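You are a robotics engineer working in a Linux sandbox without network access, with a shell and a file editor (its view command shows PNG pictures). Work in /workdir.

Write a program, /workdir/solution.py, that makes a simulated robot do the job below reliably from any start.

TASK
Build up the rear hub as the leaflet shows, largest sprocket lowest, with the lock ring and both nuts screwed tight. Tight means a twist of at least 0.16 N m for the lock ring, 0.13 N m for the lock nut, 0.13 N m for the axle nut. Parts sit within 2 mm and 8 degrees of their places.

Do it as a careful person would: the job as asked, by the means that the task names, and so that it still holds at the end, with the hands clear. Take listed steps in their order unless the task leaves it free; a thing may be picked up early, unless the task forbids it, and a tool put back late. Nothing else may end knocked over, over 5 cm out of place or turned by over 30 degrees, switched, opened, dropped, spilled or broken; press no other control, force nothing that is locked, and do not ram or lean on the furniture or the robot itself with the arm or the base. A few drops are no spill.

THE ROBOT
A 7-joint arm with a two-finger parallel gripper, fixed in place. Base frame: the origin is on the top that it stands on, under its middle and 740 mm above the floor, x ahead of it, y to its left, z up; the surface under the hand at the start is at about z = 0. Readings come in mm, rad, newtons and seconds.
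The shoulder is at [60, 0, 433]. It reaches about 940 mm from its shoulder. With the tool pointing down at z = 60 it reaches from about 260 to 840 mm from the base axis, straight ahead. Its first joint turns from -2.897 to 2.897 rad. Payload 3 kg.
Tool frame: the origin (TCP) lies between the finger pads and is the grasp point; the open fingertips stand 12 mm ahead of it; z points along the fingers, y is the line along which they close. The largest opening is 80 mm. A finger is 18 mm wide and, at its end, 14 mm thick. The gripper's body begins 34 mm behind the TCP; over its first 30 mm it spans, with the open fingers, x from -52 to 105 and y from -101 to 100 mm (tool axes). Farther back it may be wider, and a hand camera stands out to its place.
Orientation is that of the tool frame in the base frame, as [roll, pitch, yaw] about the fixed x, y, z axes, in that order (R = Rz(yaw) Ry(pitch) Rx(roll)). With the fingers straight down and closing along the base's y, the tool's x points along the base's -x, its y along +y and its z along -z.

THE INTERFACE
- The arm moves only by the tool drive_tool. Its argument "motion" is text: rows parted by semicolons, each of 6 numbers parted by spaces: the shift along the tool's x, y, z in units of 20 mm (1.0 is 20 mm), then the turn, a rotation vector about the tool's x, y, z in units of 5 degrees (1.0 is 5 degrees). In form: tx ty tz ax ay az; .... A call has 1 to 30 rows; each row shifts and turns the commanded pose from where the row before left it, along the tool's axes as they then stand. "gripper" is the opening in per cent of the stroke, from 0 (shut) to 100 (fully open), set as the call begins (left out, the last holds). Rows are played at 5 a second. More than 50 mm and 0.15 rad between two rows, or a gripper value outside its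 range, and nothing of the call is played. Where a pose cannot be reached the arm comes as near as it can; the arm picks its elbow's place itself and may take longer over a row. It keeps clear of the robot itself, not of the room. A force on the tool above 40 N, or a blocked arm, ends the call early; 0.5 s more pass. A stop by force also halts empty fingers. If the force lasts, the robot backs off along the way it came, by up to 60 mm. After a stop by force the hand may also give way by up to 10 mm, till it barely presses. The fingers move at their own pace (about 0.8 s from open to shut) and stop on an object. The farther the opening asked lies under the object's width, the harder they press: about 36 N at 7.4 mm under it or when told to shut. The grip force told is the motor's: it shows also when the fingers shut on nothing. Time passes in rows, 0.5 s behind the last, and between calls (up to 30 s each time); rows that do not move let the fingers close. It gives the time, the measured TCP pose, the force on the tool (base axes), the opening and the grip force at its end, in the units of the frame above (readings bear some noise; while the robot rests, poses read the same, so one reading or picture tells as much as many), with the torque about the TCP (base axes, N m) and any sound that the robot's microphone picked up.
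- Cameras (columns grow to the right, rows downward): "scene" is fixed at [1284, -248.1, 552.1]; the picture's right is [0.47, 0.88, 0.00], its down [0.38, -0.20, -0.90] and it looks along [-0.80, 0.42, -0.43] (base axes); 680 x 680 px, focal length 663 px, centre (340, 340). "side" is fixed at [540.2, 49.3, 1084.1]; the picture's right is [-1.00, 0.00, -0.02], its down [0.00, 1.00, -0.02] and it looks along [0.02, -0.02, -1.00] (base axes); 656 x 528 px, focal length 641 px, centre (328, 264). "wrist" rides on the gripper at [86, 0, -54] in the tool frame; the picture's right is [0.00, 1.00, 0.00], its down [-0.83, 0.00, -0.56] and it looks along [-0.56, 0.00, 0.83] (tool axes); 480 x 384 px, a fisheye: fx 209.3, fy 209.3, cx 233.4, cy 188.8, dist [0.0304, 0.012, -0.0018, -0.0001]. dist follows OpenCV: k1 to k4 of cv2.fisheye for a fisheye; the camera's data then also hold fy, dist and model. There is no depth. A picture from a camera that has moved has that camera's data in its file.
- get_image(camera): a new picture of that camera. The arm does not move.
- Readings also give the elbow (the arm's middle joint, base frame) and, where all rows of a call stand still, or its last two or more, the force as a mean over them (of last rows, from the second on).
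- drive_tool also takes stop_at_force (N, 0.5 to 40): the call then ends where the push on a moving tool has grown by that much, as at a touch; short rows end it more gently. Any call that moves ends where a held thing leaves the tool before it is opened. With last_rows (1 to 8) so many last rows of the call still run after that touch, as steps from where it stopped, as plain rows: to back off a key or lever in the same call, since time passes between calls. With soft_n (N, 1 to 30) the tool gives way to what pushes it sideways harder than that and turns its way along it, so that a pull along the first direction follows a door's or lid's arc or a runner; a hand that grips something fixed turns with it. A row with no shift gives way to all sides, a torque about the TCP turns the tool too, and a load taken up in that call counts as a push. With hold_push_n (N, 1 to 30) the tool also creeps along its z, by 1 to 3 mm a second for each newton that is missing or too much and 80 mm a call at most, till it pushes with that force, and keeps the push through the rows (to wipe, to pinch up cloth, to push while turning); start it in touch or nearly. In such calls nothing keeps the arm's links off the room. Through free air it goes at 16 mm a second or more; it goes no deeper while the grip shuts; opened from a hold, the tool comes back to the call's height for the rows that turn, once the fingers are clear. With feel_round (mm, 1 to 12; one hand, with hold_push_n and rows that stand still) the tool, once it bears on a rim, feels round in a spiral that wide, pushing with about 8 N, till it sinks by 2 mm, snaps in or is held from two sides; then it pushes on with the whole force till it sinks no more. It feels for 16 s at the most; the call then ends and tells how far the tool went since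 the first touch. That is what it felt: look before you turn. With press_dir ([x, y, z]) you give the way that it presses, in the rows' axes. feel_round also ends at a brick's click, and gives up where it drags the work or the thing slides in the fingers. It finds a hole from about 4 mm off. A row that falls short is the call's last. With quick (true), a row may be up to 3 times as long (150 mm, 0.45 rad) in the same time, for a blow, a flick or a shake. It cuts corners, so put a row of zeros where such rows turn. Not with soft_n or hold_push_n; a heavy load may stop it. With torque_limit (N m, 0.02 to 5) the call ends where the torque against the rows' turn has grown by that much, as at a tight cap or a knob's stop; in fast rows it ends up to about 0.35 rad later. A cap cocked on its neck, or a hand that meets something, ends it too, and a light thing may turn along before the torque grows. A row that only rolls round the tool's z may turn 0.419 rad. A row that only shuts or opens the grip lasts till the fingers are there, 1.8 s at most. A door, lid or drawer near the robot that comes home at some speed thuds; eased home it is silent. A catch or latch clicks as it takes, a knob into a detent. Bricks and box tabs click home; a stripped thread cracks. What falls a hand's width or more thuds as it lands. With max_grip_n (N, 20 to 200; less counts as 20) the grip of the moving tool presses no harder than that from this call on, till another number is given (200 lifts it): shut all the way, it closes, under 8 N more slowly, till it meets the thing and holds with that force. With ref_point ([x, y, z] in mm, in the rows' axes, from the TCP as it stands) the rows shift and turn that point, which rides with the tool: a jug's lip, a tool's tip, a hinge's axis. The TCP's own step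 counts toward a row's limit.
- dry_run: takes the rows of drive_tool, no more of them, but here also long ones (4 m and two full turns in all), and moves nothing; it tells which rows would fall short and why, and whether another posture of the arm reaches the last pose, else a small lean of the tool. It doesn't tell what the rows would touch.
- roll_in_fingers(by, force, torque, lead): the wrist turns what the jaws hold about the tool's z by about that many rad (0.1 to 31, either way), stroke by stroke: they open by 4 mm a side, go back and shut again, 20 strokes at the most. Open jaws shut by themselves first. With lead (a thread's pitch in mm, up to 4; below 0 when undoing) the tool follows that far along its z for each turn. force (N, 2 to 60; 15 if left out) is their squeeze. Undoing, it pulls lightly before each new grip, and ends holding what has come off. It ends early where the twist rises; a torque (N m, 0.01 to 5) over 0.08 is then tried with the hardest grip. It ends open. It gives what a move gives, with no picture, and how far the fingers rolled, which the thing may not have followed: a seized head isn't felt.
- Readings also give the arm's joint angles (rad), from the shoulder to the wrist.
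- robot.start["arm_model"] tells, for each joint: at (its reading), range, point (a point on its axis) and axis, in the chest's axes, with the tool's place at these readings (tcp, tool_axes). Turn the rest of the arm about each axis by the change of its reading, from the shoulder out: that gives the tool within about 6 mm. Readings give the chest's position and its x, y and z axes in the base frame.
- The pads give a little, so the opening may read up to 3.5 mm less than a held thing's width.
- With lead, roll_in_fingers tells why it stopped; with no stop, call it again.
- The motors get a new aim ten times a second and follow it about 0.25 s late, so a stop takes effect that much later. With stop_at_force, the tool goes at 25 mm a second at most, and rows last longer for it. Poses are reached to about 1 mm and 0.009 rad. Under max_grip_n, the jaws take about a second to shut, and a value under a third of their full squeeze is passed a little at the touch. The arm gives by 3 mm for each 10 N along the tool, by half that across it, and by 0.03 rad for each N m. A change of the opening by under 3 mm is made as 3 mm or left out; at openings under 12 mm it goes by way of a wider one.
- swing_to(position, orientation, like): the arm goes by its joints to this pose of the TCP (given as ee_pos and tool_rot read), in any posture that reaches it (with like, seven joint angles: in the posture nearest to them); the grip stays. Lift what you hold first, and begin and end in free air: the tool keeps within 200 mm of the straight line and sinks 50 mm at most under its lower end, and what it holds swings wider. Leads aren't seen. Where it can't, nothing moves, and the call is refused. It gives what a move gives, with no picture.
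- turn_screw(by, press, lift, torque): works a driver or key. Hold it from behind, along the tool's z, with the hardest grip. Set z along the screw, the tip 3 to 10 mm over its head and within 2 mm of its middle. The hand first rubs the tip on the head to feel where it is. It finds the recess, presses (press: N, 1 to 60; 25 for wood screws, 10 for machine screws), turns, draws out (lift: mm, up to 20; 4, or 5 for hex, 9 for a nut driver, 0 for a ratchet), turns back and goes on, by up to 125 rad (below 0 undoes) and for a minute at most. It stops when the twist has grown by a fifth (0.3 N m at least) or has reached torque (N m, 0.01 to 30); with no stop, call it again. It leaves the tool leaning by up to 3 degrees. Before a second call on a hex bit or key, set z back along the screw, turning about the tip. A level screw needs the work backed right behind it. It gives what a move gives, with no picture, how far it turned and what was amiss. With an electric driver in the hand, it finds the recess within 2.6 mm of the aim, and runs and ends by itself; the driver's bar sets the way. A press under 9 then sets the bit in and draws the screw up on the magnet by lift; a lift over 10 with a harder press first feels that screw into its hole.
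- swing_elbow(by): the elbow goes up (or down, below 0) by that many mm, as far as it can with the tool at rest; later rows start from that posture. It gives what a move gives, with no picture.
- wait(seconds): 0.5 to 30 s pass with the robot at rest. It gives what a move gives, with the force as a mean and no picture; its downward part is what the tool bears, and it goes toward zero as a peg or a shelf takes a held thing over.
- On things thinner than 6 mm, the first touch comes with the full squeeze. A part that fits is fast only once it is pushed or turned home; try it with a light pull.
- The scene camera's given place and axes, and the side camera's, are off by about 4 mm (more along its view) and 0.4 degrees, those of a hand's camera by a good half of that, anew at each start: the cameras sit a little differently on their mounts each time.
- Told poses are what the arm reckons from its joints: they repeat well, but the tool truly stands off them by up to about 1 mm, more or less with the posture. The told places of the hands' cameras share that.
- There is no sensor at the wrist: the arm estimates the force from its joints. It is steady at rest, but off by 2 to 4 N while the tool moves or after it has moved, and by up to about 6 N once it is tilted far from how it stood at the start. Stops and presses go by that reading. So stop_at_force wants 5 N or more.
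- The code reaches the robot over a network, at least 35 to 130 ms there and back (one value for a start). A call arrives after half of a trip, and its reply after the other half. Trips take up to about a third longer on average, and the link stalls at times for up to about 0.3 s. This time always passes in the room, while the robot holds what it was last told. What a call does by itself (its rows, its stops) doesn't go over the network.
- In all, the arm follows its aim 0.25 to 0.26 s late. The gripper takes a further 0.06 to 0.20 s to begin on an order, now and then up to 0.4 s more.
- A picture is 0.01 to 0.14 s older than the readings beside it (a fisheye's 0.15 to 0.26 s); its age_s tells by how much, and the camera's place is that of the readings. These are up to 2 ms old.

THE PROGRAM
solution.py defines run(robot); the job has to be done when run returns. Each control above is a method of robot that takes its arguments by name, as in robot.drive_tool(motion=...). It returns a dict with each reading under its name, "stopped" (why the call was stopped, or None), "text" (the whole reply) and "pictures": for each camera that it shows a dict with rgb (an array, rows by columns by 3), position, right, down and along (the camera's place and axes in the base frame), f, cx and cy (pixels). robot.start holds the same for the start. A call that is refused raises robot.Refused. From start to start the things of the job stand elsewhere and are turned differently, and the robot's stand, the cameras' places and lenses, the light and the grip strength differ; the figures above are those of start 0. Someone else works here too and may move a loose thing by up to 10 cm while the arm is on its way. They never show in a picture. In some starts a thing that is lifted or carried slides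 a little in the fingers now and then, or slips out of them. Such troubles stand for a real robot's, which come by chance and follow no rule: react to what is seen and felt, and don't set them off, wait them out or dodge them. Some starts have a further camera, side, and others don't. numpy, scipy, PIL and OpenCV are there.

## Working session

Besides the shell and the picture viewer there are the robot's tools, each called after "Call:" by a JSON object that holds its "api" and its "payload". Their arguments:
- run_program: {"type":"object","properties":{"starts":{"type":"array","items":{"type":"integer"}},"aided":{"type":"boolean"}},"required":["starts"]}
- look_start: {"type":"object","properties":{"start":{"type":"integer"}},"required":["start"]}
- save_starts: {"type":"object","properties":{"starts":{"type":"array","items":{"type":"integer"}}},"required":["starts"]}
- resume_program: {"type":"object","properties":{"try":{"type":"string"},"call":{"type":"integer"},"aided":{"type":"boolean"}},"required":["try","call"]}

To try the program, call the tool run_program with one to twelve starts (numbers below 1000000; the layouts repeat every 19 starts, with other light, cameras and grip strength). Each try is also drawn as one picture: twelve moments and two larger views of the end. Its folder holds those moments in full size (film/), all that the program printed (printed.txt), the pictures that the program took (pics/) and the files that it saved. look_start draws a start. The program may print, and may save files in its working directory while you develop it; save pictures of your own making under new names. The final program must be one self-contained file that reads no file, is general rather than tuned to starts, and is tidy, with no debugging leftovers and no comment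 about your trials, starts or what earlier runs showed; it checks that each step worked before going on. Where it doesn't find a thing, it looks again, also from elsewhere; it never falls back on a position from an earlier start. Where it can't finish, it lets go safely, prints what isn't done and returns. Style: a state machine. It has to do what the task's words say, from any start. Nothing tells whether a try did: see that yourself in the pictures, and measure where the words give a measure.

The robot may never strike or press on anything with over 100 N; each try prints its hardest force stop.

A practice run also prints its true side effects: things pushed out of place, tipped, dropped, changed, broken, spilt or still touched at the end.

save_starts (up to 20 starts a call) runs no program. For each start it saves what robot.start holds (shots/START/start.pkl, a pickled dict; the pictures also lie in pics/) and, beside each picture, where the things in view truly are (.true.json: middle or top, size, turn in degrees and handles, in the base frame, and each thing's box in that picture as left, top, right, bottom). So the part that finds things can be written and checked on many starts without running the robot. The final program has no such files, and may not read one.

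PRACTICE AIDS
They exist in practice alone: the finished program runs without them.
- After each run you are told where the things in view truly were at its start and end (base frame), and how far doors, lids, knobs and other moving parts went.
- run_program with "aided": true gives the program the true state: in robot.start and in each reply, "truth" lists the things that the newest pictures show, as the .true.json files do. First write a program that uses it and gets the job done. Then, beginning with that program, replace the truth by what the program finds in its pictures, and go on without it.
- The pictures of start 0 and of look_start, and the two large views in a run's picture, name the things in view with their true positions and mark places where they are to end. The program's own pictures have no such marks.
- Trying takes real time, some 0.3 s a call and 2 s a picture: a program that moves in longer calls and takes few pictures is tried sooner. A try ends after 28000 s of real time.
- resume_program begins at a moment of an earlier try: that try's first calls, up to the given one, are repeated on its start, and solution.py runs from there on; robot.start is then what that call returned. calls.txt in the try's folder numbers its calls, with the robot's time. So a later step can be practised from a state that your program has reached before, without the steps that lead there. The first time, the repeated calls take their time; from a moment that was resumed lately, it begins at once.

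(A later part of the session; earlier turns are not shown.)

```bash
cd /workdir; cat src/40_motion.py; cat dev/log.py
```

```text
# ---------------------------------------------------------------- motion

class Arm:
    """Moves the hand, keeping track of its commanded pose (aim) and its measured one (T)."""

    def __init__(self, robot):
        self.robot = robot
        self.kin = Kinematics(robot.start)
        self.room = Room(self.kin)
        self._note(robot.start)
        self.aim = self.T
        self.load, self.level = np.zeros((0, 4)), False
        self.mount = inverse(self.T) @ camera_pose(robot.start['pictures']['wrist'])

    def _note(self, reply):
        self.reply = reply
        self.T = pose(reply['ee_pos'], Rotation.from_euler('xyz', reply['tool_rot']).as_matrix())
        self.q = np.array(reply['joint angles'], float)
        self.opening = float(reply['opening'])
        return reply

    def balls(self, opening=None):
        return np.vstack([hand_balls(self.opening if opening is None else opening), self.load])

    def look(self, camera='wrist'):
        self.seen = self.robot.get_image(camera=camera)
        picture = Picture(self.seen['pictures'][camera])
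        if camera == 'wrist':
            picture.tool, picture.T = self.T, self.T @ self.mount
        picture.opening = self.opening
        return picture

    def drive(self, *poses, step=45.0, spin=0.14, rest=0, opening=None, **options):
        """Go along straight lines through the poses; tells whether the way was cut short."""
        way = [self.aim]
        for T in poses:
            start = way[-1]
            far, angle = gap(start, T)
            count = int(max(far / step, angle / spin)) + 1
            way += [between(start, T, (i + 1) / count) for i in range(count)]
        way += [way[-1]] * rest
        if opening is not None:
            options['gripper'] = float(np.clip(opening / 0.8, 0, 100))
        for first in range(0, len(way) - 1, 30):
            part = way[first:first + 31]
            steps = [inverse(a) @ b for a, b in zip(part, part[1:])]
            rows = [np.r_[D[:3, 3] / 20, np.degrees(rotvec(D[:3, :3])) / 5] for D in steps]
            reply = self._note(self.robot.drive_tool(
                motion='; '.join(' '.join('%.5f' % v for v in row) for row in rows), **options))
            self.aim = part[-1]
            if reply['stopped']:
                self._resume_from(part, reply['stopped'])
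                return True
        return False

    def _resume_from(self, way, why):
        if 'measured one' in why:
            self.aim = self.T
            return
        fine = [between(a, b, s) for a, b in zip(way, way[1:]) for s in np.linspace(0, 1, 21)]
        self.aim = min(fine, key=lambda T: np.dot(gap(T, self.T), (1, 100)))

    def move(self, *poses, **options):
        """Drive through free air."""
        if self.drive(*poses, **options):
            raise Trouble('the arm was stopped: ' + self.reply['stopped'])

    def settle(self, T, within=0.25, run_up=5 * EZ):
        """Ease down to T, and again with the error taken out: the joints' friction repeats itself."""
        aim = T
        for _ in range(4):
            if self.drive(*[shifted(aim, share * run_up) for share in (1, 0.55, 0.25, 0.08, 0)], rest=1):
                if 'force' not in self.reply['stopped']:
                    raise Trouble('the arm was stopped: ' + self.reply['stopped'])
                return self.move(shifted(T, 1.5 * unit(run_up)), rest=1)
            note('settle', self.T[:3, 3] - T[:3, 3], np.degrees(gap(self.T, T)[1]))
            if np.linalg.norm(np.cross(self.T[:3, 3] - T[:3, 3], unit(run_up))) < within:
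                break
            aim = T @ inverse(self.T) @ aim

    def push(self, by, force=6, step=1.5):
        """Go straight down by this much, or until something holds the tool up."""
        stopped = self.drive(shifted(self.aim, -by * EZ), step=step, stop_at_force=force)
        if stopped and 'left the tool' in self.reply['stopped']:
            raise Trouble('the part has left the fingers')
        return stopped

    def grip(self, opening, rest=2):
        self.drive(rest=rest, opening=opening)

    def feel(self, radius):
        """Let the tool feel round for a hole under what it holds, and push that in."""
        down = self.T[:3, :3].T @ -EZ
        self._note(self.robot.drive_tool(motion='0 0 0 0 0 0; 0 0 0 0 0 0', hold_push_n=6, feel_round=radius, press_dir=down.tolist()))
        self.aim = self.T

    def roll(self, by, force, torque):
        """Turn what lies between the jaws down a thread; tells how far, and why that ended."""
        reply = self._note(self.robot.roll_in_fingers(by=by, force=force, torque=torque, lead=THREAD_PITCH))
        self.aim = self.T
        return abs(float(reply['fingers rolled'])), reply['stopped'] or ''

    def _straight_is_free(self, poses):
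        way = [self.aim] + list(poses)
        path, ok = self.kin.follow(self.q[None], way)
        path = path[0]
        if not ok[0] or self.kin.slack(path[1:]).min() < 0.15 or self.kin.dexterity(path[1:]).min() < 0.08:
            return False
        if self.room.arm_clearance(path[1:]).min() < 15 or abs(path[-1, 2]) > 1.5:
            return False
        count = int(np.dot(gap(*way[:2]), (1 / 8, 20))) + 2
        leg = np.array([between(*way[:2], s) for s in np.linspace(0, 1, count)])
        if self.level and np.abs(leg[:, 2, 0]).max() > max(0.15, *np.abs(leg[[0, -1], 2, 0])) + 0.05:
            return False
        clear = self.room.hand_clearance(leg, self.balls())
        ramp = 2.0 * np.arange(count)
        return bool((clear > np.minimum(20, np.minimum(clear[0] - 1 + ramp, clear[-1] - 1 + ramp[::-1]))).all())

    def _swing(self, q, T):
        route = self.room.route(self.q, q, self.balls(), self.level)
        start = self.q
        for goal in route:
            count = int(np.abs(goal - start).max() / 1.2) + 1
            for i in range(count):
                like = start + (goal - start) * (i + 1) / count
                P = T if goal is q and i == count - 1 else self.kin.tool(like)
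                reply = self._note(self.robot.swing_to(
                    position=P[:3, 3].tolist(), orientation=Rotation.from_matrix(P[:3, :3]).as_euler('xyz').tolist(),
                    like=like.tolist()))
                self.aim = self.T if reply['stopped'] else P
                if reply['stopped']:
                    raise Trouble('the arm was stopped: ' + reply['stopped'])
            start = goal

    def go(self, poses):
        """Get to the first pose in a posture from which the others can be reached in straight lines."""
        if self._straight_is_free(poses):
            return self.move(poses[0], rest=1)
        balls = self.balls()
        out = self.room.escape(self.aim, balls)
        if out is not self.aim and self.kin.follow(self.q[None], [self.aim, out])[1][0]:
            self.move(out)
        way = [self.room.escape(poses[0], balls)] + list(poses)
        if self._straight_is_free(way):
            return self.move(*way[:2], rest=1)
        for attempt in range(5):
            lead = way if attempt < 3 else way[1:]
            _, path = self.room.best_posture(lead, self.q)
            if path is None:
                continue
            try:
                self._swing(path[0], lead[0])
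            except self.robot.Refused:
                self.drive(shifted(self.aim, 50 * EZ))
                continue
            return self.move(poses[0], rest=1)
        raise Trouble('the arm finds no way to its goal')

    def choose(self, options, enough=2.6):
        """Of (cost, poses, anything) the one that suits the arm best."""
        best, best_merit = None, -np.inf
        for option in sorted(options, key=lambda option: option[0]):
            if 3.0 - option[0] < best_merit:
                break
            merit = self.room.best_posture(option[1], self.q, 24)[0] - option[0]
            if merit > best_merit:
                best, best_merit = option, merit
            if merit + option[0] > enough:
                break
        if best is None:
            raise Trouble('out of reach')
        return best

    def view(self, target, eyes):
        """Take a wrist picture of the target from the first of the eye points that suits."""
        options, balls = [], self.balls()
        for rank, eye in enumerate(eyes):
            for roll, pitch in itertools.product(range(0, 360, 30), (0, 15, 30)):
                camera = pose(eye, axes(target - eye, EX) @ turn(EZ, roll) @ turn(EX, -pitch))
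                T = camera @ inverse(self.mount)
                lean = angle_between(T[:3, 2], -EZ)
                if self.room.hand_clearance(T, balls)[0] > 12:
                    options.append((0.3 * rank + 0.3 * gap(T, self.aim)[1] + lean / 200, [T]))
        self.go(self.choose(options, 2.3)[1])
        return self.look()


# ================================================================ dev layer
import time,pickle,os,traceback
np.set_printoptions(precision=2, suppress=True, linewidth=220)
_log=open('log.txt','w') if os.getcwd()!='/workdir' else None
_J={'n':0,'job':None,'fits':0}
def _fmt(t):
    if isinstance(t,Fit): return 'x%s err%s score %.2f sup %.0f'%(t.x,t.error,t.score,t.support)
    if isinstance(t,(float,np.floating)): return '%.2f'%t
    return str(t)
def note(*things):
    j=_J['job']; extra=''
    for t in things:
        if isinstance(t,Fit) and t.sights:
            _J['fits']+=1; extra=' #%d'%_J['fits']
            pickle.dump([(getattr(s.picture,'n',None),s.samples(t.x,1200)[1:3]) for s in t.sights],open('fit_%04d.pkl'%_J['fits'],'wb'))
    print('%6.1f c%d'%(j.arm.reply['t'],_J.get('calls',0)),*[_fmt(t) for t in things],extra,file=_log,flush=True)
_look=Arm.look
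def _logged_look(self,camera='wrist'):
    p=_look(self,camera); _J['n']+=1; p.n=_J['n']; j=_J['job']
    d=dict(p.__dict__); d.update(truth=self.seen.get('truth'),q=self.q,hub=j.hub,board=j.board,held=j.held,part=j.part and j.part.name,stack=[(x.name,getattr(x,'phase',0)) for x in j.stack],poses={x.name:x.pose for x in j.parts})
    pickle.dump(d,open('snap_%d.pkl'%p.n,'wb'))
    msg=''
    if j.part is not None and j.hub is not None and self.seen.get('truth'):
        guess=(self.T@j.held) if j.held is not None else j.part.pose
        key='spacer' if j.part.kind=='spacer' else j.part.name.split()[-1]
        c=[t for t in self.seen['truth'] if t['name'].endswith(key) and abs(t['size'][0]-2*j.part.radius)<3]
        if c and guess is None: guess=j.hub@pose((0,0,j.part.seat))
        if c:
            t=min(c,key=lambda t:np.linalg.norm(t['centre']-guess[:3,3]))
            msg='TRUE-guess %s z %d yaw %.0f (guess %.1f) tilt %d'%(t['centre']-guess[:3,3],t['centre'][2],t['yaw'],bearing(guess[:3,0]),t['tilt'])
    if camera=='wrist':
        C=camera_pose(self.seen['pictures'][camera]); b=C[:3,3]-apply(self.T,(85.62,0,-54.45)); b0=_J.setdefault('b0',b)
        msg+=' db %s'%(b-b0)
    note('  pic',p.n,camera,msg); return p
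Arm.look=_logged_look
class _Counting:
    def __init__(s,r): s._r=r; s.start=r.start; s.Refused=r.Refused
    def __getattr__(s,n):
        f=getattr(s._r,n)
        def g(**k):
            try: d=f(**k)
            except s._r.Refused as e:
                note('REFUSED',n,str(e)[:400],'q',_J['job'].arm.q,'like',np.array(k.get('like',0))); raise
            _J['calls']=_J.get('calls',0)+1
            if n!='get_image':
                snd=[l for l in d['text'].split('\n') if 'sound' in l or 'hear' in l or 'microphone' in l]
                if d['stopped'] or snd or n in ('roll_in_fingers',): note('   ',n,(d['stopped'] or '')[:150],snd,d['text'].split('\n')[0][:300] if n=='roll_in_fingers' else '')
            return d
        return g
def _wrap(name):
    f=getattr(Job,name)
    def g(self,*a,**k):
        if j_limit(self): raise RuntimeError('limit')
        note('==',name,self.part.name if self.part else '','real %.0f cpu %.0f'%(time.time()-_J['t0'],time.process_time()))
        pickle.dump(_state(self),open('state_%04d.pkl'%_J.get('calls',0),'wb'))
        return f(self,*a,**k)
    g.__name__=name; setattr(Job,name,g)
def _state(j):
    a=j.arm
    return dict(board=j.board,hub=j.hub,held=j.held,part=j.part and j.part.name,stack=[p.name for p in j.stack],parts={p.name:(p.pose,getattr(p,'phase',0)) for p in j.parts},mount=a.mount,q=a.q,aim=a.aim,load=a.load,level=a.level)
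for _n in STATES_TO_LOG: _wrap(_n)
def run(robot):
    _J['t0']=time.time(); j=Job(_Counting(robot)); _J['job']=j
    try: j.run()
    except Exception:
        note(traceback.format_exc()); print(traceback.format_exc().split('\n')[-2])
        try: j.arm.look(); j.arm.look('scene')
        except Exception: pass
    print('stack',len(j.stack),'real %.0f'%(time.time()-_J['t0']))
def _restore(j,path):
    s=pickle.load(open(path,'rb')); by={p.name:p for p in j.parts}; a=j.arm
    if s['board'] is not None: j.set_board(s['board'])
    j.hub=s['hub']; j.held=s['held']; j.part=by.get(s['part']); j.stack=[by[n] for n in s['stack']]
    for n,(T,ph) in s['parts'].items(): by[n].pose=T; by[n].phase=ph
    a.mount=s['mount']; a.aim=s['aim']; a.load=s['load']; a.level=s['level']
    j.furnish()
def _experiment(f,path=None):
    def run(robot):
        _J['t0']=time.time()
        if path and 'arm_model' not in robot.start:
            st=pickle.load(open('/workdir/shots/%s/start.pkl'%path.split('start')[1].split('/')[0],'rb'))
            s=dict(st); s.update({k:v for k,v in robot.start.items() if k!='pictures'})
        else: s=robot.start
        c=_Counting(robot); c.start=s
        if 'wrist' not in s.get('pictures',{}): s['pictures']=pickle.load(open('/workdir/shots/0/start.pkl','rb'))['pictures']
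        j=Job(c); _J['job']=j
        if path: _restore(j,path)
        try: f(j)
        except Exception:
            note(traceback.format_exc()); print(traceback.format_exc().split('\n')[-2])
    return run
def j_limit(j): return j.scans>_J.get('scans',5) or j.arm.reply['t']>_J.get('tmax',3600)
```

```bash
cd /workdir; sed -n 1,370p src/60_job.py
```

```text
# ---------------------------------------------------------------- the job

BENCH = np.array([(-220, 40), (-220, -140), (-50, -150), (110, -150), (280, -140), (310, 50), (140, 50)])
STAGES = ((-20, -140), (50, -140), (120, -140), (130, -80), (190, -70), (250, -80), (255, -145))
SETBACKS_PER_PART = 6


class Job:
    """A state machine: each state is a method that returns the next state."""

    def __init__(self, robot):
        self.arm = Arm(robot)
        self.room = self.arm.room
        self.parts, self.hub_shape = kit(), hub_shape()
        self.board = self.hub = None
        self.stack, self.spots, self.scans, self.tried = [], [], 0, 0
        self.part = self.held = None
        self.setbacks, self.presses, self.trouble = 0, 0, None

    def run(self):
        state = self.survey
        while state is not None:
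            try:
                state = state()
            except (Trouble, self.arm.robot.Refused) as trouble:
                note('TROUBLE', trouble)
                self.trouble, self.setbacks = trouble, self.setbacks + 1
                state = self.recover if self.setbacks <= SETBACKS_PER_PART else self.finish

    # ------------------------------------------------------------ what is where

    def furnish(self):
        things = self.room.things
        things['board'] = [solid.placed(self.board) for solid in furniture(self.parts)]
        things['hub'] = [solid.placed(self.hub) for solid in self.hub_shape.solids]
        for part in self.parts:
            if part in self.stack:
                part.pose = self.hub @ pose((0, 0, part.seat), turn(EZ, part.phase))
            things[part.name] = [] if part.pose is None else [solid.placed(part.pose) for solid in part.solids]

    def blockers(self, picture, *skip):
        solids = self.room.solids(('table', 'column') + skip)
        if self.held is not None and self.part.name not in skip:
            solids += [solid.placed(picture.tool @ self.held) for solid in self.part.solids]
        return solids

    def measure_hub(self, pictures):
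        """The hub stands loose on the board: find where it is now."""
        hub, fits = shifted(self.hub, -self.hub[2, 3] * EZ), []
        sights = [Sight(picture, self.hub_shape, lambda x: hub @ pose(x[:3], turn(EZ, x[3])),
                        self.blockers(picture, 'hub', 'board')) for picture in pictures]
        for spread in ((1.2, 1.2, 0.4, 0.5), (5, 5, 0.4, 4)):
            fits.append(Fit(sights, spread))
            note('hub', fits[-1])
            if fits[-1].score > 0.42:
                break
        fit = fits[-1] if fits[-1].score > 1.15 * fits[0].score else fits[0]
        if fit.score < 0.22:
            raise Trouble('the hub is not where it was')
        self.hub = sights[0].place(fit.x)
        self.furnish()

    def measure_part(self, pictures, spread):
        part, start = self.part, self.part.pose
        fit = Fit([Sight(picture, part.shape, lambda x: start @ nudge(x), self.blockers(picture, part.name))
                   for picture in pictures], spread)
        note(part.name, fit)
        if fit.score < 0.25:
            raise Trouble('the %s is not where it was' % part.name)
        part.pose = start @ nudge(fit.x)
        self.furnish()

    # ------------------------------------------------------------ states: getting to know the bench

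    def set_board(self, board):
        self.board = self.hub = board
        for part in self.parts:
            part.pose = None if part.home is None else board @ part.home
        self.furnish()

    def survey(self):
        arm = self.arm
        found = [find_board(Picture(data), self.parts) for data in arm.robot.start['pictures'].values()]
        score, board = max(found, key=lambda result: result[0])
        self.set_board(board)
        over = [[pose(board[:3, 3] + 310 * EZ, turn(EZ, yaw) @ DOWN)] for yaw in range(0, 360, 30)]
        arm.go(arm.choose([(0.2 * gap(poses[0], arm.T)[1], poses) for poses in over])[1])
        picture = arm.look()
        score, board = find_board(picture, self.parts)
        self.set_board(board)
        fit = Fit(self.board_sights(picture, lambda x: board @ pose(x[:3], turn(EZ, x[3]))), (7, 7, 0.01, 2), search=5000)
        note('board', fit)
        self.set_board(fit.sights[0].place(fit.x))
        return self.calibrate

    def board_sights(self, picture, place):
        sights = [Sight(picture, self.hub_shape, place)]
        for part in self.parts:
            if part.kind == 'spacer':
                sights.append(Sight(picture, part.shape, lambda x, part=part: place(x) @ part.home, self.room.things['hub']))
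        return sights

    def calibrate(self):
        """Find how the wrist camera truly sits, from pictures of the hub as the hand rolls above it."""
        arm, board = self.arm, self.board
        sweeps = [[pose(board[:3, 3] + (TIP + 28) * EZ, turn(EZ, yaw + way * i) @ DOWN) for i in range(4)]
                  for yaw in range(0, 360, 20) for way in (-80, 80)]
        poses = arm.choose([(0.1 * gap(poses[0], arm.T)[1], poses) for poses in sweeps])[1]
        arm.go(poses)
        pictures = [arm.look()]
        for T in poses[1:]:
            arm.move(T, spin=0.41, rest=1)
            pictures.append(arm.look())

        def seen_from(C):
            return lambda x: C @ inverse(nudge(x[4:])) @ inverse(C) @ board @ pose(x[:3], turn(EZ, x[3]))

        sights = [sight for picture in pictures for sight in self.board_sights(picture, seen_from(picture.T))]
        fit = Fit(sights, (2.5, 2.5, 0.2, 0.7, 1.8, 1.8, 1.8, 0.25, 0.25, 0.25), search=8000)
        note('calibration', fit)
        arm.mount = arm.mount @ nudge(fit.x[4:])
        self.set_board(board @ pose(fit.x[:3], turn(EZ, fit.x[3])))
        return self.next_part

    def next_part(self):
        if self.parts[-1] in self.stack:
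            return self.finish
        self.part = [part for part in self.parts if part not in self.stack and not part.skip][0]
        self.setbacks = self.presses = 0
        return self.fetch

    def fetch(self):
        part = self.part
        if part.pose is None:
            return self.search
        if part.kind in ('ring', 'nut'):
            return self.take_upright
        return {'plate': self.pinch_plate, 'cog': self.take_cog, 'spacer': self.take_spacer}[part.kind]

    # ------------------------------------------------------------ states: finding a loose part

    def scan(self):
        """Look down on the bench and note where small things lie."""
        pictures, blockers = [], []
        self.scans += 1
        for x, y in BENCH + RNG.uniform(-45, 45, (len(BENCH), 2)) * (self.scans > 1):
            eyes = apply(self.board, [(x, y, 200), (x, y - 40, 240), (0.7 * x, y - 40, 290)])
            try:
                picture = self.arm.view(apply(self.board, (x, y, 0)), eyes)
            except Trouble:
                continue
            pictures.append(picture)
            blockers.append(self.room.things['board'][1:] + self.room.solids(('table', 'board'))
                            + [solid.placed(picture.tool) for solid in hand_solids(picture.opening)])
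        self.spots = find_spots(pictures, blockers, self.board, {'gold': 20, 'black': 14, 'grey': 9})
        self.tried = 0
        note('spots', [(round(float(s), 2), look, *apply(inverse(self.board), p)[:2].astype(int).tolist()) for s, look, p in self.spots[:12]])
        return self.search

    def close_ups(self, point):
        """Pictures of a point on the bench from two sides."""
        arm, options = self.arm, []
        balls, solids = arm.balls(), self.room.solids(('table', self.part.name))
        outward = np.cross(EZ, point - arm.kin.shoulder)
        for height, lean in itertools.product((48, 80, 130), (0, 18, 35)):
            hovers = np.array([pose(point, turn(outward, -lean) @ turn(EZ, yaw) @ DOWN) @ pose((0, 0, -height))
                               for yaw in range(0, 360, 20)])
            free = self.room.hand_clearance(hovers, balls) > 8
            blind = [hidden(point + circle(6, 4, 6), (T @ arm.mount)[:3, 3], solids).mean() for T in hovers]
            for first, span in itertools.product(range(0, 18, 2), (-6, 6, -4, 4, -2, 2)):
                way = (first + np.arange(0, span + np.sign(span), np.sign(span))) % 18
                if free[way].all() and arm.kin.in_range(hovers[first]):
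                    cost = height / 100 + lean / 50 + (6 - abs(span)) / 8 + blind[way[0]] + blind[way[-1]]
                    options.append((cost + 0.1 * gap(hovers[first], arm.T)[1], list(hovers[way[[0, -1]]])))
        return self.look_twice(arm.choose(options, 2.3)[1])

    def look_twice(self, poses):
        self.arm.go(poses)
        first = self.arm.look()
        self.arm.move(poses[1], spin=0.41, rest=1)
        return [first, self.arm.look()]

    def resting(self, part, point, R):
        """The pose in which the part, turned so, rests on the board or the table at this point."""
        edges = apply(inverse(self.board), point * (1, 1, 0) + part.shape.sharp[:, 0] @ R.T)
        return pose((*point[:2], (ground(edges) - edges[:, 2]).max() - 0.3), R)

    def recognise(self, part, point, pictures):
        """(score, pose) of the part, if it were the thing at this point."""
        blockers = [self.blockers(picture, part.name) for picture in pictures]

        def fit_from(T, spread, **options):
            sights = [Sight(picture, part.shape, lambda x: T @ nudge(x), solids) for picture, solids in zip(pictures, blockers)]
            fit = Fit(sights, spread, most=250, **options)
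            return fit.score, T @ nudge(fit.x), fit

        def best(results, count=1):
            return sorted(results, key=lambda result: -result[0])[:count]

        spins, spin = ([turn(EZ, a) for a in (0, 20, 40)], 8) if part.kind == 'nut' else ([np.eye(3)], 0.01)
        leans = [turn(self.board[:3, :3] @ heading(a), tilt) for a in range(0, 360, 45) for tilt in (20, 45, 90)]
        others = best((fit_from(self.resting(part, point, R @ S), (3, 3, 2.5, 8, 8, 1.5 * spin), search=500, rounds=1)
                       for R in leans for S in spins[::2]), 4)
        other, = best(fit_from(T, (1, 1, 1, 4, 4, spin), search=500) for _, T, _ in others)
        flat, = best(fit_from(self.resting(part, p, S), (3, 3, 0.7, 0.01, 0.01, spin)) for S in spins for p in (point, other[1][:3, 3]))
        note(part.name, 'flat', flat[2], apply(inverse(self.board), flat[1][:3, 3]))
        note('   other', other[2], apply(inverse(self.board), other[1][:3, 3]), 'tilt', angle_between(other[1][:3, 2], EZ))
        score, T, _ = flat if other[0] < flat[0] + 0.03 else other
        return score, T @ pose(R=turn(EX, 180 * (T[2, 2] < 0 and part.below == part.above)))

    def identify(self, point):
        """Look closely at a spot; tells whether one of the missing parts lies there."""
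        pictures = self.close_ups(point)
        loose = {part.name: part for part in self.parts if part.home is None}
        found = [(*self.recognise(loose[name], point, pictures), loose[name]) for name in ('lock ring', 'dust seal', 'axle sleeve', 'axle nut')]
        score, T, part = max(found, key=lambda result: result[0])
        if score < 0.42:
            return False
        if part.kind == 'nut':
            shade = side_shade(pictures, T)
            note('shade', shade)
            part = loose['lock nut' if shade < 0.52 else 'axle nut']
        note('FOUND', part.name, score)
        if part not in self.stack:
            part.pose = T
            self.furnish()
        return True

    def search(self):
        """Find the loose parts: each clear spot of the last scan is looked at closely."""
        missing = [part for part in self.parts if part.pose is None]
        known = [part for part in self.parts if part.pose is not None]
        self.spots = [spot for spot in self.spots
                      if all(np.linalg.norm((spot[2] - part.pose[:3, 3])[:2]) > part.radius + 7 for part in known)]
        if self.part.pose is not None and not (missing and self.spots and self.spots[0][0] > 0.5):
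            return self.fetch
        if not self.spots or self.tried >= 2 + self.scans:
            return self.scan
        point = self.spots[0][2]
        self.spots = [spot for spot in self.spots if np.linalg.norm(spot[2] - point) > 12]
        try:
            self.tried += not self.identify(point)
        except Trouble:
            self.tried += 1
        return self.search

    # ------------------------------------------------------------ states: picking up

    def holding(self):
        """Whether the fingers stand as far apart as the part is wide."""
        part = self.part
        width = 2 * part.below if part.kind == 'plate' else 2 * part.radius
        return max(0.6, width - (9 if part.soft else 3.5)) < self.arm.opening < width + 3

    def close_on(self, T, lift, run_up=5 * EZ):
        """Go down round the part, shut the fingers and lift it."""
        arm, part = self.arm, self.part
        arm.settle(T, 0.35, run_up)
        arm.grip(2 * part.radius - 2.8 if part.soft else 0, 3)
        note('gripped', arm.opening, arm.reply['finger_force'], (inverse(arm.T) @ part.pose)[:3, 3])
        if not self.holding():
            raise Trouble('the fingers have missed the %s' % part.name)
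        held = inverse(arm.T) @ part.pose
        self.held = pose(held[:3, 3] * (1, 0, 1), held[:3, :3])
        part.pose = None
        self.furnish()
        arm.load = load_balls(part, self.held)
        arm.move(*[shifted(arm.aim, share * lift * EZ) for share in (0.1, 0.3, 1)], step=30)

    def pinch_plate(self):
        arm, part = self.arm, self.part
        options = []
        for flip, off in itertools.product((1, -1), (0, -15, 15, -25, 25)):
            grip = face_grip(part, bearing(part.pose[2, :2]) + off, flip)
            T, across = part.pose @ grip, part.pose[:3, 2]
            poses = [shifted(T, 32 * EZ + side * 65 * across) for side in (-1, 1)] + [shifted(T, 32 * EZ), T, shifted(T, 110 * EZ)]
            if self.room.hand_clearance(poses, hand_balls(18), (part.name,)).min() > 3:
                options.append((abs(off) / 50, poses, grip))
        _, poses, grip = arm.choose(options)
        arm.go(poses)
        pictures = [arm.look()]
        arm.move(poses[1], rest=1, opening=18)
        pictures.append(arm.look())
        self.measure_part(pictures, (1.5, 1.5, 1, 1, 0.3, 2))
        T = part.pose @ grip
        arm.move(shifted(T, 32 * EZ))
        self.close_on(T, 110)
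        flip = np.sign(self.held[1, 2])
        self.held = pose(self.held[:3, 3], axes(flip * EY, self.held[:3, 0]))
        arm.level = True
        return self.thread_plate

    def rim_reach(self, most):
        """How far the fingertips may stand under the part while it is let onto the splines."""
        floor = max(other.seat + other.above for other in self.stack if other.kind != 'spacer')
        return float(np.clip(157 - floor, 4.2, most))

    def take_across(self, grips, width):
        """Grip the part across its diameter with the best of the (cost, grip)s."""
        arm, part = self.arm, self.part
        opening = min(80, width + 14)
        rise = 12 + (part.radius if abs(part.pose[2, 2]) < 0.5 else 2)
        options = []
        for cost, grip in grips:
            T = part.pose @ grip
            way = [shifted(T, height * EZ) for height in np.linspace(0, rise, 4)]
            clear = self.room.hand_clearance(way, hand_balls(opening), (part.name,)).min()
            if clear > 1.5:
                options.append((cost + 0.1 * max(0, 6 - clear), [way[-1], T], grip))
        _, poses, grip = arm.choose(options)
        if arm.opening < opening - 3:
            arm.grip(opening)
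        arm.go(poses)
        arm.grip(opening)
        self.measure_part([arm.look()], (1.5, 1.5, 0.7, 1, 1, 2))
        self.close_on(part.pose @ grip, rise)

    def take_cog(self):
        part = self.part
        up, pitch = bearing(part.pose[2, :2]), 360.0 / part.teeth
        arounds = [a for a in np.arange(part.teeth) * pitch + 90 + pitch / 2 if abs((a - up + 180) % 360 - 180) < 25]
        reach = self.rim_reach(12)
        self.take_across([(abs(lean + 2 * reach - 78) / 60 + abs((a - up + 180) % 360 - 180) / 60, rim_grip(a, lean, reach))
                          for a in arounds for lean in range(50, 76, 5)], 2 * part.radius)
        return self.thread_ring

    def take_spacer(self):
        self.take_across([(abs(lean - 50) / 60 + abs(off) / 200, rim_grip(side + off, lean, self.rim_reach(9)))
                          for side in (90, 270) for off in (0, 15, -15, 30, -30, 45, -45) for lean in (42, 46, 50, 55)], 41)
        return self.thread_ring

    def small_opening(self):
        return 2 * self.part.radius + (10 if self.part.kind == 'nut' else 8)

    def plan_small(self, grips):
        """The way to a small part for the best of the (cost, grip)s, and that grip; None if none will do."""
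        arm, part = self.arm, self.part
        balls, options = hand_balls(self.small_opening()), []
        for cost, grip in sorted(grips, key=lambda option: option[0])[:40]:
            T = part.pose @ grip
            hover = T @ pose((0, 0, -40))
            clear = self.room.hand_clearance([T @ pose((0, 0, -back)) for back in (4, 12, 22, 40)], balls, (part.name,)).min()
            for roll in (100, -100, 50, -50) if clear > 1 else ():
                rolled = [hover @ pose(R=turn(EZ, roll * share)) for share in (1, 0.7, 0.35)]
                if self.room.hand_clearance(rolled, balls).min() > 6:
                    options.append((cost + 0.2 * max(0, 3 - clear) + 20 / abs(roll) + 0.1 * gap(rolled[0], arm.T)[1],
                                    [rolled[0], hover, T, shifted(T, 60 * EZ)], grip))
        try:
            return arm.choose(options)[1:]
        except Trouble:
            return None

    def take_small(self, poses, grip):
        """Look at a small part from two sides and take it."""
        arm, part = self.arm, self.part
        arm.grip(self.small_opening())
        tilt = 0.01 if part.pose[2, 2] > 0.995 else 3
        self.measure_part(self.look_twice(poses), (1.5, 1.5, 0.7 + tilt / 3, tilt, tilt, 5 if part.kind == 'nut' else 0.01))
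        T = part.pose @ grip
        arm.move(T @ pose((0, 0, -25)))
        self.close_on(T, 60, -7 * T[:3, 2])

    def take_upright(self):
        part = self.part
        balls = hand_balls(self.small_opening())
        grips = [(0, grip) for grip in upright_grips(part)
                 if self.arm.kin.in_range(part.pose @ grip) and self.room.hand_clearance(part.pose @ grip, balls, (part.name,))[0] > 0.5]
        plan = self.plan_small(grips) if part.pose[2, 2] > 0.995 else None
```

```bash
cd /workdir; sed -n 371,745p src/60_job.py
```

```text
        if plan is None:
            return self.take_slanted
        self.take_small(*plan)
        return self.onto_axle

    def take_slanted(self):
        """Take a small part that lies tilted, on its side or far out, to stand it on the board."""
        part = self.part
        balls, grips = hand_balls(self.small_opening()), []
        reaches = np.arange(-1, 8.0)
        for shallow in slanted_grips(part):
            if not self.arm.kin.in_range(part.pose @ shallow):
                continue
            deeper = np.array([shallow @ pose((0, 0, reach)) for reach in reaches])
            free = np.cumprod(self.room.hand_clearance(part.pose @ deeper, balls, (part.name,)) > 1.0).astype(bool)
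            options = [(max(0, 1 - pad_overlap(part, grip) / 5) * 4 + abs(inverse(grip)[0, 3]) / 12
                        + off_flats(part, grip) / 2 + standing_poses(part, grip, balls)[0], grip) for grip in deeper[free][::-2] if pad_overlap(part, grip) > 2]
            grips += [min(options, key=lambda option: option[0])] if options else []
        plan = self.plan_small(grips)
        if plan is None:
            raise Trouble('the %s lies out of reach' % part.name)
        self.take_small(*plan)
        return self.stand_up

    def stand_up(self):
        """Set the held part down on its base at a free place of the board."""
        arm, part = self.arm, self.part
        _, tool = standing_poses(part, inverse(self.held), arm.balls()[:-len(arm.load)])
        options = []
        for (x, y), yaw in itertools.product(STAGES, range(0, 360, 30)):
            T = self.board @ pose((x, y, BOARD_TOP), turn(EZ, yaw)) @ tool
            room = self.room.distance(apply(self.board, (x, y, 16)), ('table', 'board'))
            if room > 35 and self.room.hand_clearance(shifted(T, 5 * EZ), hand_balls(self.small_opening()))[0] > 5:
                options.append((0.1 * gap(T, arm.T)[1] + max(0, 60 - room) / 30, [shifted(T, 40 * EZ), T]))
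        above, T = arm.choose(options)[1]
        arm.go([above, T])
        arm.move(shifted(T, 4 * EZ), rest=1)
        stopped = arm.push(4.5, 5, 1)
        note('set down', stopped, arm.T[:3, 3] - T[:3, 3])
        point = (arm.T @ self.held)[:3, 3]
        arm.grip(self.small_opening() + 4)
        self.let_go()
        arm.move(shifted(arm.aim, 35 * EZ))
        score, part.pose = self.recognise(part, point, self.close_ups(point))
        self.furnish()
        return self.fetch

    def let_go(self):
        self.held, self.arm.load, self.arm.level = None, np.zeros((0, 4)), False

    # ------------------------------------------------------------ states: onto the axle

    def measure_small(self, picture):
        """Where a small part sits in the fingers; its size is left free, so that it tells nothing of the depth."""
        part, held = self.part, self.held

        def place(x):
            return pose(held[:3, 3] + x[:3], rotmat(np.radians(x[3:6])) @ held[:3, :3])

        sight = Sight(picture, part.shape, lambda x: picture.tool @ place(x) @ np.diag([1 + x[6]] * 3 + [1]), self.blockers(picture, part.name))
        spin = 4 if part.kind == 'nut' else 0.01
        close, wide = (Fit([sight], (0.3 * size, 0.5, 0.7 * size, 1, 2 * size, spin, 0.03), search=3000) for size in (1, 4))
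        note('held', close, place(close.x)[:3, 3])
        note('wide', wide, place(wide.x)[:3, 3])
        if wide.score > max(0.35, close.score + 0.08):
            self.held = place(wide.x * (1, 0, 1, 0, 1, 1, 0))
        elif close.score > 0.3:
            self.held = place(close.x * (1, 0, 1, 0, 0, 1, 0))

    def onto_axle(self):
        """Bring a small part over the axle's tip, and look at both."""
        arm, part = self.arm, self.part
        above, options = TIP + part.below + 5, []
        for phase, roll in itertools.product(range(0, 360, 30), (-90, 90)):
            poses = [self.tool_for(above, phase + roll), self.tool_for(above, phase), self.tool_for(part.seat, phase)]
            options.append((0.1 * gap(poses[0], arm.T)[1], poses, phase))
        _, poses, part.phase = arm.choose(options)
        pictures = self.look_twice(poses)
        self.measure_hub(pictures)
        self.measure_small(pictures[-1])
        return self.slide_on

    def slide_on(self):
        """Push the part down the axle; where it lands on the tip, feel round for it."""
        arm, part = self.arm, self.part
        into_freehub = part.seat < COLLAR
        entry = (RIM if into_freehub else TIP) + part.below
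        if into_freehub:
            arm.move(self.tool_for(TIP + part.below + 5, part.phase), self.tool_for(entry + 8, part.phase), step=20)
        arm.settle(self.tool_for(entry + 2.5, part.phase))
        stopped = arm.push(entry + 3.5 - part.seat)
        note('pushed', stopped, self.held_on_hub(), 'entry', entry, 'seat', part.seat, arm.reply['force'], arm.opening)
        if self.held_on_hub()[2] > entry + (1.5 if into_freehub else -4):
            arm.feel(3 + min(self.setbacks, 2))
            note('felt', self.held_on_hub(), arm.reply['stopped'][:60])
            if self.held_on_hub()[2] > entry + (1.5 if into_freehub else -3):
                raise Trouble('the %s does not go on' % part.name)
        part.pose = arm.T @ self.held
        arm.grip(self.small_opening())
        self.let_go()
        return self.screw_down if part.twist else self.check_on_axle

    def over_axle(self, height):
        """The tool pointing down the axle with its fingertips at this height, rolled as it is now."""
        return pose(apply(self.hub, (0, 0, height + 12)), axes(-EZ, self.arm.aim[:3, 0]))

    def screw_down(self):
        """Run the ring or nut down its thread until the twist rises, and tighten it well past what is asked."""
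        arm, part = self.arm, self.part
        height, reach = part.pose[2, 3] - self.hub[2, 3], min(part.below, part.above) - 1.5
        firm = 0
        for _ in range(9):
            arm.settle(self.over_axle(max(height, part.seat) - reach), 0.5, 2 * EZ)
            rolled, why = arm.roll(0.6, 40, part.twist + 0.14) if firm else arm.roll(15, 15, part.twist + 0.06)
            note('rolled', rolled, why, 'height', height, 'tcp', apply(inverse(self.hub), arm.T[:3, 3]))
            height -= rolled * THREAD_PITCH / (2 * np.pi)
            firm = firm + 1 if 'twist' in why else 0
            if firm == 2 or 'nothing' in why:
                break
        part.tight = firm == 2
        return self.check_on_axle

    def find_on_axle(self, picture):
        """(score, height) of a small part on the axle: on its seat unless it shows clearly higher up."""
        part, found = self.part, []
        blockers = self.blockers(picture, part.name)
        for height, spin in itertools.product(np.arange(part.seat, TIP + part.below, 2.5), (0, 20, 40) if part.kind == 'nut' else (0,)):
            start = self.hub @ pose((0, 0, height), turn(EZ, spin))
            tilt = 0.5 if height == part.seat else 4
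            fit = Fit([Sight(picture, part.shape, lambda x, T=start: T @ nudge(x), blockers)], (0.2, 0.2, 1, tilt, tilt, 8), search=400, rounds=2)
            found.append((fit.score + 0.06 * (height == part.seat), height + fit.x[2]))
        note('on axle', max(found), np.array([f[0] for f in found]))
        return max(found)

    def check_on_axle(self):
        arm, part = self.arm, self.part
        arm.grip(max(arm.opening, 45))
        arm.move(self.over_axle(TIP + 8), step=25, rest=1)
        picture = arm.look()
        part.pose = self.hub @ pose((0, 0, part.seat))
        self.furnish()
        self.measure_hub([picture])
        score, height = self.find_on_axle(picture)
        if score < 0.25:
            raise Trouble('the %s is not on the axle' % part.name)
        part.pose = self.hub @ pose((0, 0, height))
        if height < part.seat + 1.5 and (part.tight or not part.twist):
            return self.count_in
        self.presses += 1
        if self.presses > 4:
            raise Trouble('the %s does not go home' % part.name)
        return self.screw_down if part.twist else self.press_down_axle

    def press_down_axle(self):
        """Push a part that has caught on the axle down, a fingertip on either side."""
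        arm, part = self.arm, self.part
        arm.grip(13)
        arm.settle(self.over_axle(TIP + 3))
        arm.push(TIP + 4 - part.seat - part.above, 10)
        return self.check_on_axle

    def count_in(self):
        self.stack.append(self.part)
        self.furnish()
        return self.next_part

    # ------------------------------------------------------------ states: onto the freehub

    def tool_for(self, height, phase, x=0.0, y=0.0):
        """The tool pose that puts the held part on the hub's axis at this height."""
        return self.hub @ pose((x, y, height), turn(EZ, phase)) @ inverse(self.held)

    def lowest(self, phase, opening):
        """The least height to which the open hand can bring the part."""
        heights = np.arange(RIM + 2, max(self.part.seat, 140), -0.5)
        clear = self.room.hand_clearance([self.tool_for(h, phase) for h in heights], hand_balls(opening))
        free = np.cumprod(clear > 0.6).astype(bool)
        return heights[free][-1] if free[0] else None

    def plan_threading(self, opening, before, after):
        """Choose from which side the hand brings the part; before and after are its offsets (tool frame)."""
        part, options = self.part, []
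        for phase in np.arange(0, 360, SPLINE if part.teeth else 20):
            low = self.lowest(phase, opening)
            if low is not None:
                above, deep = self.tool_for(TIP + 12, phase), self.tool_for(low, phase)
                poses = [above @ pose(before), above, deep, deep @ pose(after), shifted(deep @ pose(after), 70 * EZ)]
                options.append((0.1 * max(0, low - 155) + 0.1 * gap(above, self.arm.T)[1], poses, phase))
        _, poses, part.phase = self.arm.choose(options)
        self.arm.go(poses)

    def held_on_hub(self):
        """Where the held part's origin is in the hub's frame."""
        return apply(inverse(self.hub), (self.arm.T @ self.held)[:3, 3])

    def work_onto_splines(self, low):
        """Push the held part down the freehub; where it catches, circle and twist it under a light load."""
        arm, part = self.arm, self.part
        arm.settle(self.tool_for(RIM + 3, part.phase))
        slack = arm.aim @ inverse(arm.T)
        x = y = 0.0
        for size in (1.0, 1.4, 1.4, 1.9, 1.9, 2.5, 2.5, None):
            here = self.held_on_hub()
            stopped = arm.push(here[2] + 0.5 - low)
            here = self.held_on_hub()
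            note('   ->', stopped, here, 'low', low, arm.reply['force'])
            if here[2] < low + 0.8 or here[2] < 154:
                return
            if size is None:
                break
            if here[2] < RIM - 1.8:
                x, y, size = here[0], here[1], 0.5
            spiral = [(*heading(40 * i)[:2] * size * min(1, i / 12), 0) for i in range(1, 20)]
            twists = [(0, 0, share * (1.5 + size)) for share in (0.5, 1, 0.5, 0, -0.5, -1, -0.5, 0)] if part.teeth else [(0, 0, 0)]
            arm.drive(*[slack @ self.tool_for(here[2] - 1.0, part.phase + spin, x + dx, y + dy)
                        for dx, dy, spin in spiral + twists], stop_at_force=12)
            note('   wiggle', self.held_on_hub(), arm.reply['force'], arm.opening)
        if here[2] > 156.5:
            raise Trouble('the %s does not go on' % part.name)

    def thread_plate(self):
        arm, part = self.arm, self.part
        after = (0, 0, -26)
        self.plan_threading(1.8, (-47, 0, -37), after)
        pictures = [arm.look()]
        arm.move(self.tool_for(TIP + 12, part.phase), rest=1)
        pictures.append(arm.look())
        self.measure_hub(pictures)
        arm.move(self.tool_for(TIP + 12, part.phase), self.tool_for(RIM + 8, part.phase), step=25, rest=1)
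        pictures.append(arm.look())
        self.measure_hub(pictures)
        self.work_onto_splines(max(self.lowest(part.phase, 1.8), 150))
        arm.grip(5.5)
        released = arm.aim
        arm.move(released @ pose(after), step=8)
        over = shifted(released @ pose((0, 0, -10)), 22 * EZ)
        arm.move(shifted(arm.aim, 22 * EZ), over, opening=1, rest=1)
        stopped = arm.drive(shifted(over, (self.hub[2, 3] + part.seat + 18 - over[2, 3]) * EZ), step=4, stop_at_force=8)
        note('tap', stopped, arm.T[2, 3] - part.seat)
        arm.move(shifted(released @ pose((0, 0, -20)), 45 * EZ), rest=1)
        return self.check_seat

    def measure_held(self, pictures):
        """Where the held part and the hub are, from the same pictures."""
        part, held = self.part, self.held
        sights = [Sight(picture, part.shape, lambda x, T=picture.tool: T @ held @ nudge(x), self.blockers(picture, part.name))
                  for picture in pictures]
        fit = Fit(sights, (1.5, 1.5, 1, 3, 3, 3 if part.teeth else 0.1), search=4000)
        note('held', fit)
        if fit.score < (0.45 if part.teeth else 0.65):
            starts = [np.r_[0, 0, 0, held[1, :3] * tilt] for tilt in range(-40, 41, 10)]
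            wider = [Fit(sights, (2.5, 2.5, 2, 4, 4, 8 if part.teeth else 0.1), x, search=3000) for x in starts]
            fit = max([fit] + wider, key=lambda fit: fit.score)
            note('wider', fit)
        if fit.score < 0.3:
            raise Trouble('the %s is not in the hand' % part.name)
        self.held = held @ nudge(fit.x)

    def thread_ring(self):
        arm, part = self.arm, self.part
        opening = min(80, 2 * part.radius + 8)
        back = self.held[:3, :3] @ unit(inverse(self.held)[:3, :3] @ -EZ * (1, 1, 0))
        after = 30 * self.held[:3, 2] + 75 * back
        self.plan_threading(opening, 55 * back, 0 * after)
        pictures = [arm.look()]
        arm.move(self.tool_for(TIP + 12, part.phase), rest=1)
        pictures.append(arm.look())
        self.measure_held(pictures)
        self.measure_hub(pictures)
        arm.move(self.tool_for(TIP + 12, part.phase), self.tool_for(RIM + 8, part.phase), step=25, rest=1)
        pictures.append(arm.look())
        self.measure_held(pictures[-1:])
        self.measure_hub(pictures)
        self.work_onto_splines(min(self.lowest(part.phase, opening) or RIM, RIM - 0.5))
        arm.grip(opening)
        arm.move(shifted(arm.aim, 25 * EZ), arm.aim @ pose(after), rest=1)
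        return self.check_seat

    def find_on_freehub(self, pictures):
        """The part's pose in the hub's frame: on its seat or caught higher up."""
        part, fits = self.part, []
        blockers = [self.blockers(picture, part.name) for picture in pictures]
        for height in np.arange(part.seat, RIM + 4, 3.0):
            start = self.hub @ pose((0, 0, height), turn(EZ, part.phase))
            tilt = 1.0 if height == part.seat else 5.0
            sights = [Sight(picture, part.shape, lambda x, T=start: T @ nudge(x), solids) for picture, solids in zip(pictures, blockers)]
            fits.append(Fit(sights, (0.4, 0.4, 1.2, tilt, tilt, 1.5), search=600, rounds=2, most=400))
        best = max(fits, key=lambda fit: fit.score)
        note('seat', best, np.array([fit.score for fit in fits]))
        if best.score < (0.55 if part.kind == 'spacer' else 0.28):
            raise Trouble('the %s is not on the hub' % part.name)
        return inverse(self.hub) @ best.sights[0].place(best.x)

    def check_seat(self):
        arm, part = self.arm, self.part
        self.let_go()
        picture = arm.look()
        part.pose = self.hub @ pose((0, 0, part.seat))
        self.furnish()
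        self.measure_hub([picture])
        found = self.find_on_freehub([picture])
        part.pose = self.hub @ found
        self.furnish()
        return self.press_down if found[2, 3] > part.seat + (1.6 if part.seat < 155 else 1.0) else self.count_in

    def press_down(self):
        """Push a part that has caught on the splines down, one finger on its high side."""
        arm, part = self.arm, self.part
        self.presses += 1
        if self.presses > 8:
            raise Trouble('the %s does not go home' % part.name)
        found, opening = inverse(self.hub) @ part.pose, 36.5
        options = []
        for around, lean in itertools.product(range(0, 360, 15), (45, 55)):
            R = rim_grip(around, lean, 5)[:3, :3]
            tips = pose(-R @ (-9, 0, 12), R)
            above, deep = (self.hub @ shifted(tips, height * EZ) for height in (RIM + 14, part.seat + part.above))
            if self.room.hand_clearance([above, shifted(deep, 3 * EZ)], hand_balls(opening), (part.name,)).min() > 0.5:
                options.append((abs(unit(found[:2, 2]) @ heading(around)[:2]), [above, deep], None))
        _, (above, deep), _ = arm.choose(options)
        arm.grip(opening)
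        arm.go([above, deep])
        stopped = arm.drive(deep, step=3, stop_at_force=14)
        note('press', stopped, arm.T[2, 3] - deep[2, 3])
        arm.move(shifted(arm.aim, 1.5 * EZ))
        arm.grip(50)
        arm.move(above, rest=1)
        return self.check_seat

    # ------------------------------------------------------------ states: when a step has failed

    def recover(self):
        """Get the hand into the open, and go on from where the part really is."""
        arm, part = self.arm, self.part
        if part is None:
            return self.survey
        arm.grip(None)
        if self.held is not None and self.holding():
            if np.hypot(*self.held_on_hub()[:2]) < 15:
                arm.move(shifted(arm.aim, max(0, TIP + part.below + 10 - self.held_on_hub()[2]) * EZ), step=10)
            return {'plate': self.thread_plate, 'cog': self.thread_ring, 'spacer': self.thread_ring}.get(part.kind, self.onto_axle)
        self.let_go()
        part.pose = None
        self.furnish()
        if part.kind in ('ring', 'nut') and part.home is None:
            arm.grip(self.small_opening() + 4)
            arm.move(shifted(arm.aim, 30 * EZ))
            return self.search
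        return self.finish

    def finish(self):
        arm = self.arm
        for name in ('wrist', 'scene'):
            arm.look(name)
        try:
            arm.move(shifted(arm.aim, 90 * EZ))
            if len(self.stack) < len(self.parts):
                arm.view(apply(self.board, (-100, -60, 0)), apply(self.board, [(-100, -100, 380)]))
        except Trouble:
            pass
        arm.look('scene')
        missing = [part.name for part in self.parts if part not in self.stack and not part.skip]
        print('Not done (%s): %s' % (self.trouble, ', '.join(missing[:2])) if missing else 'The hub is built up.')


def note(*things):
    pass


def run(robot):
    Job(robot).run()
```

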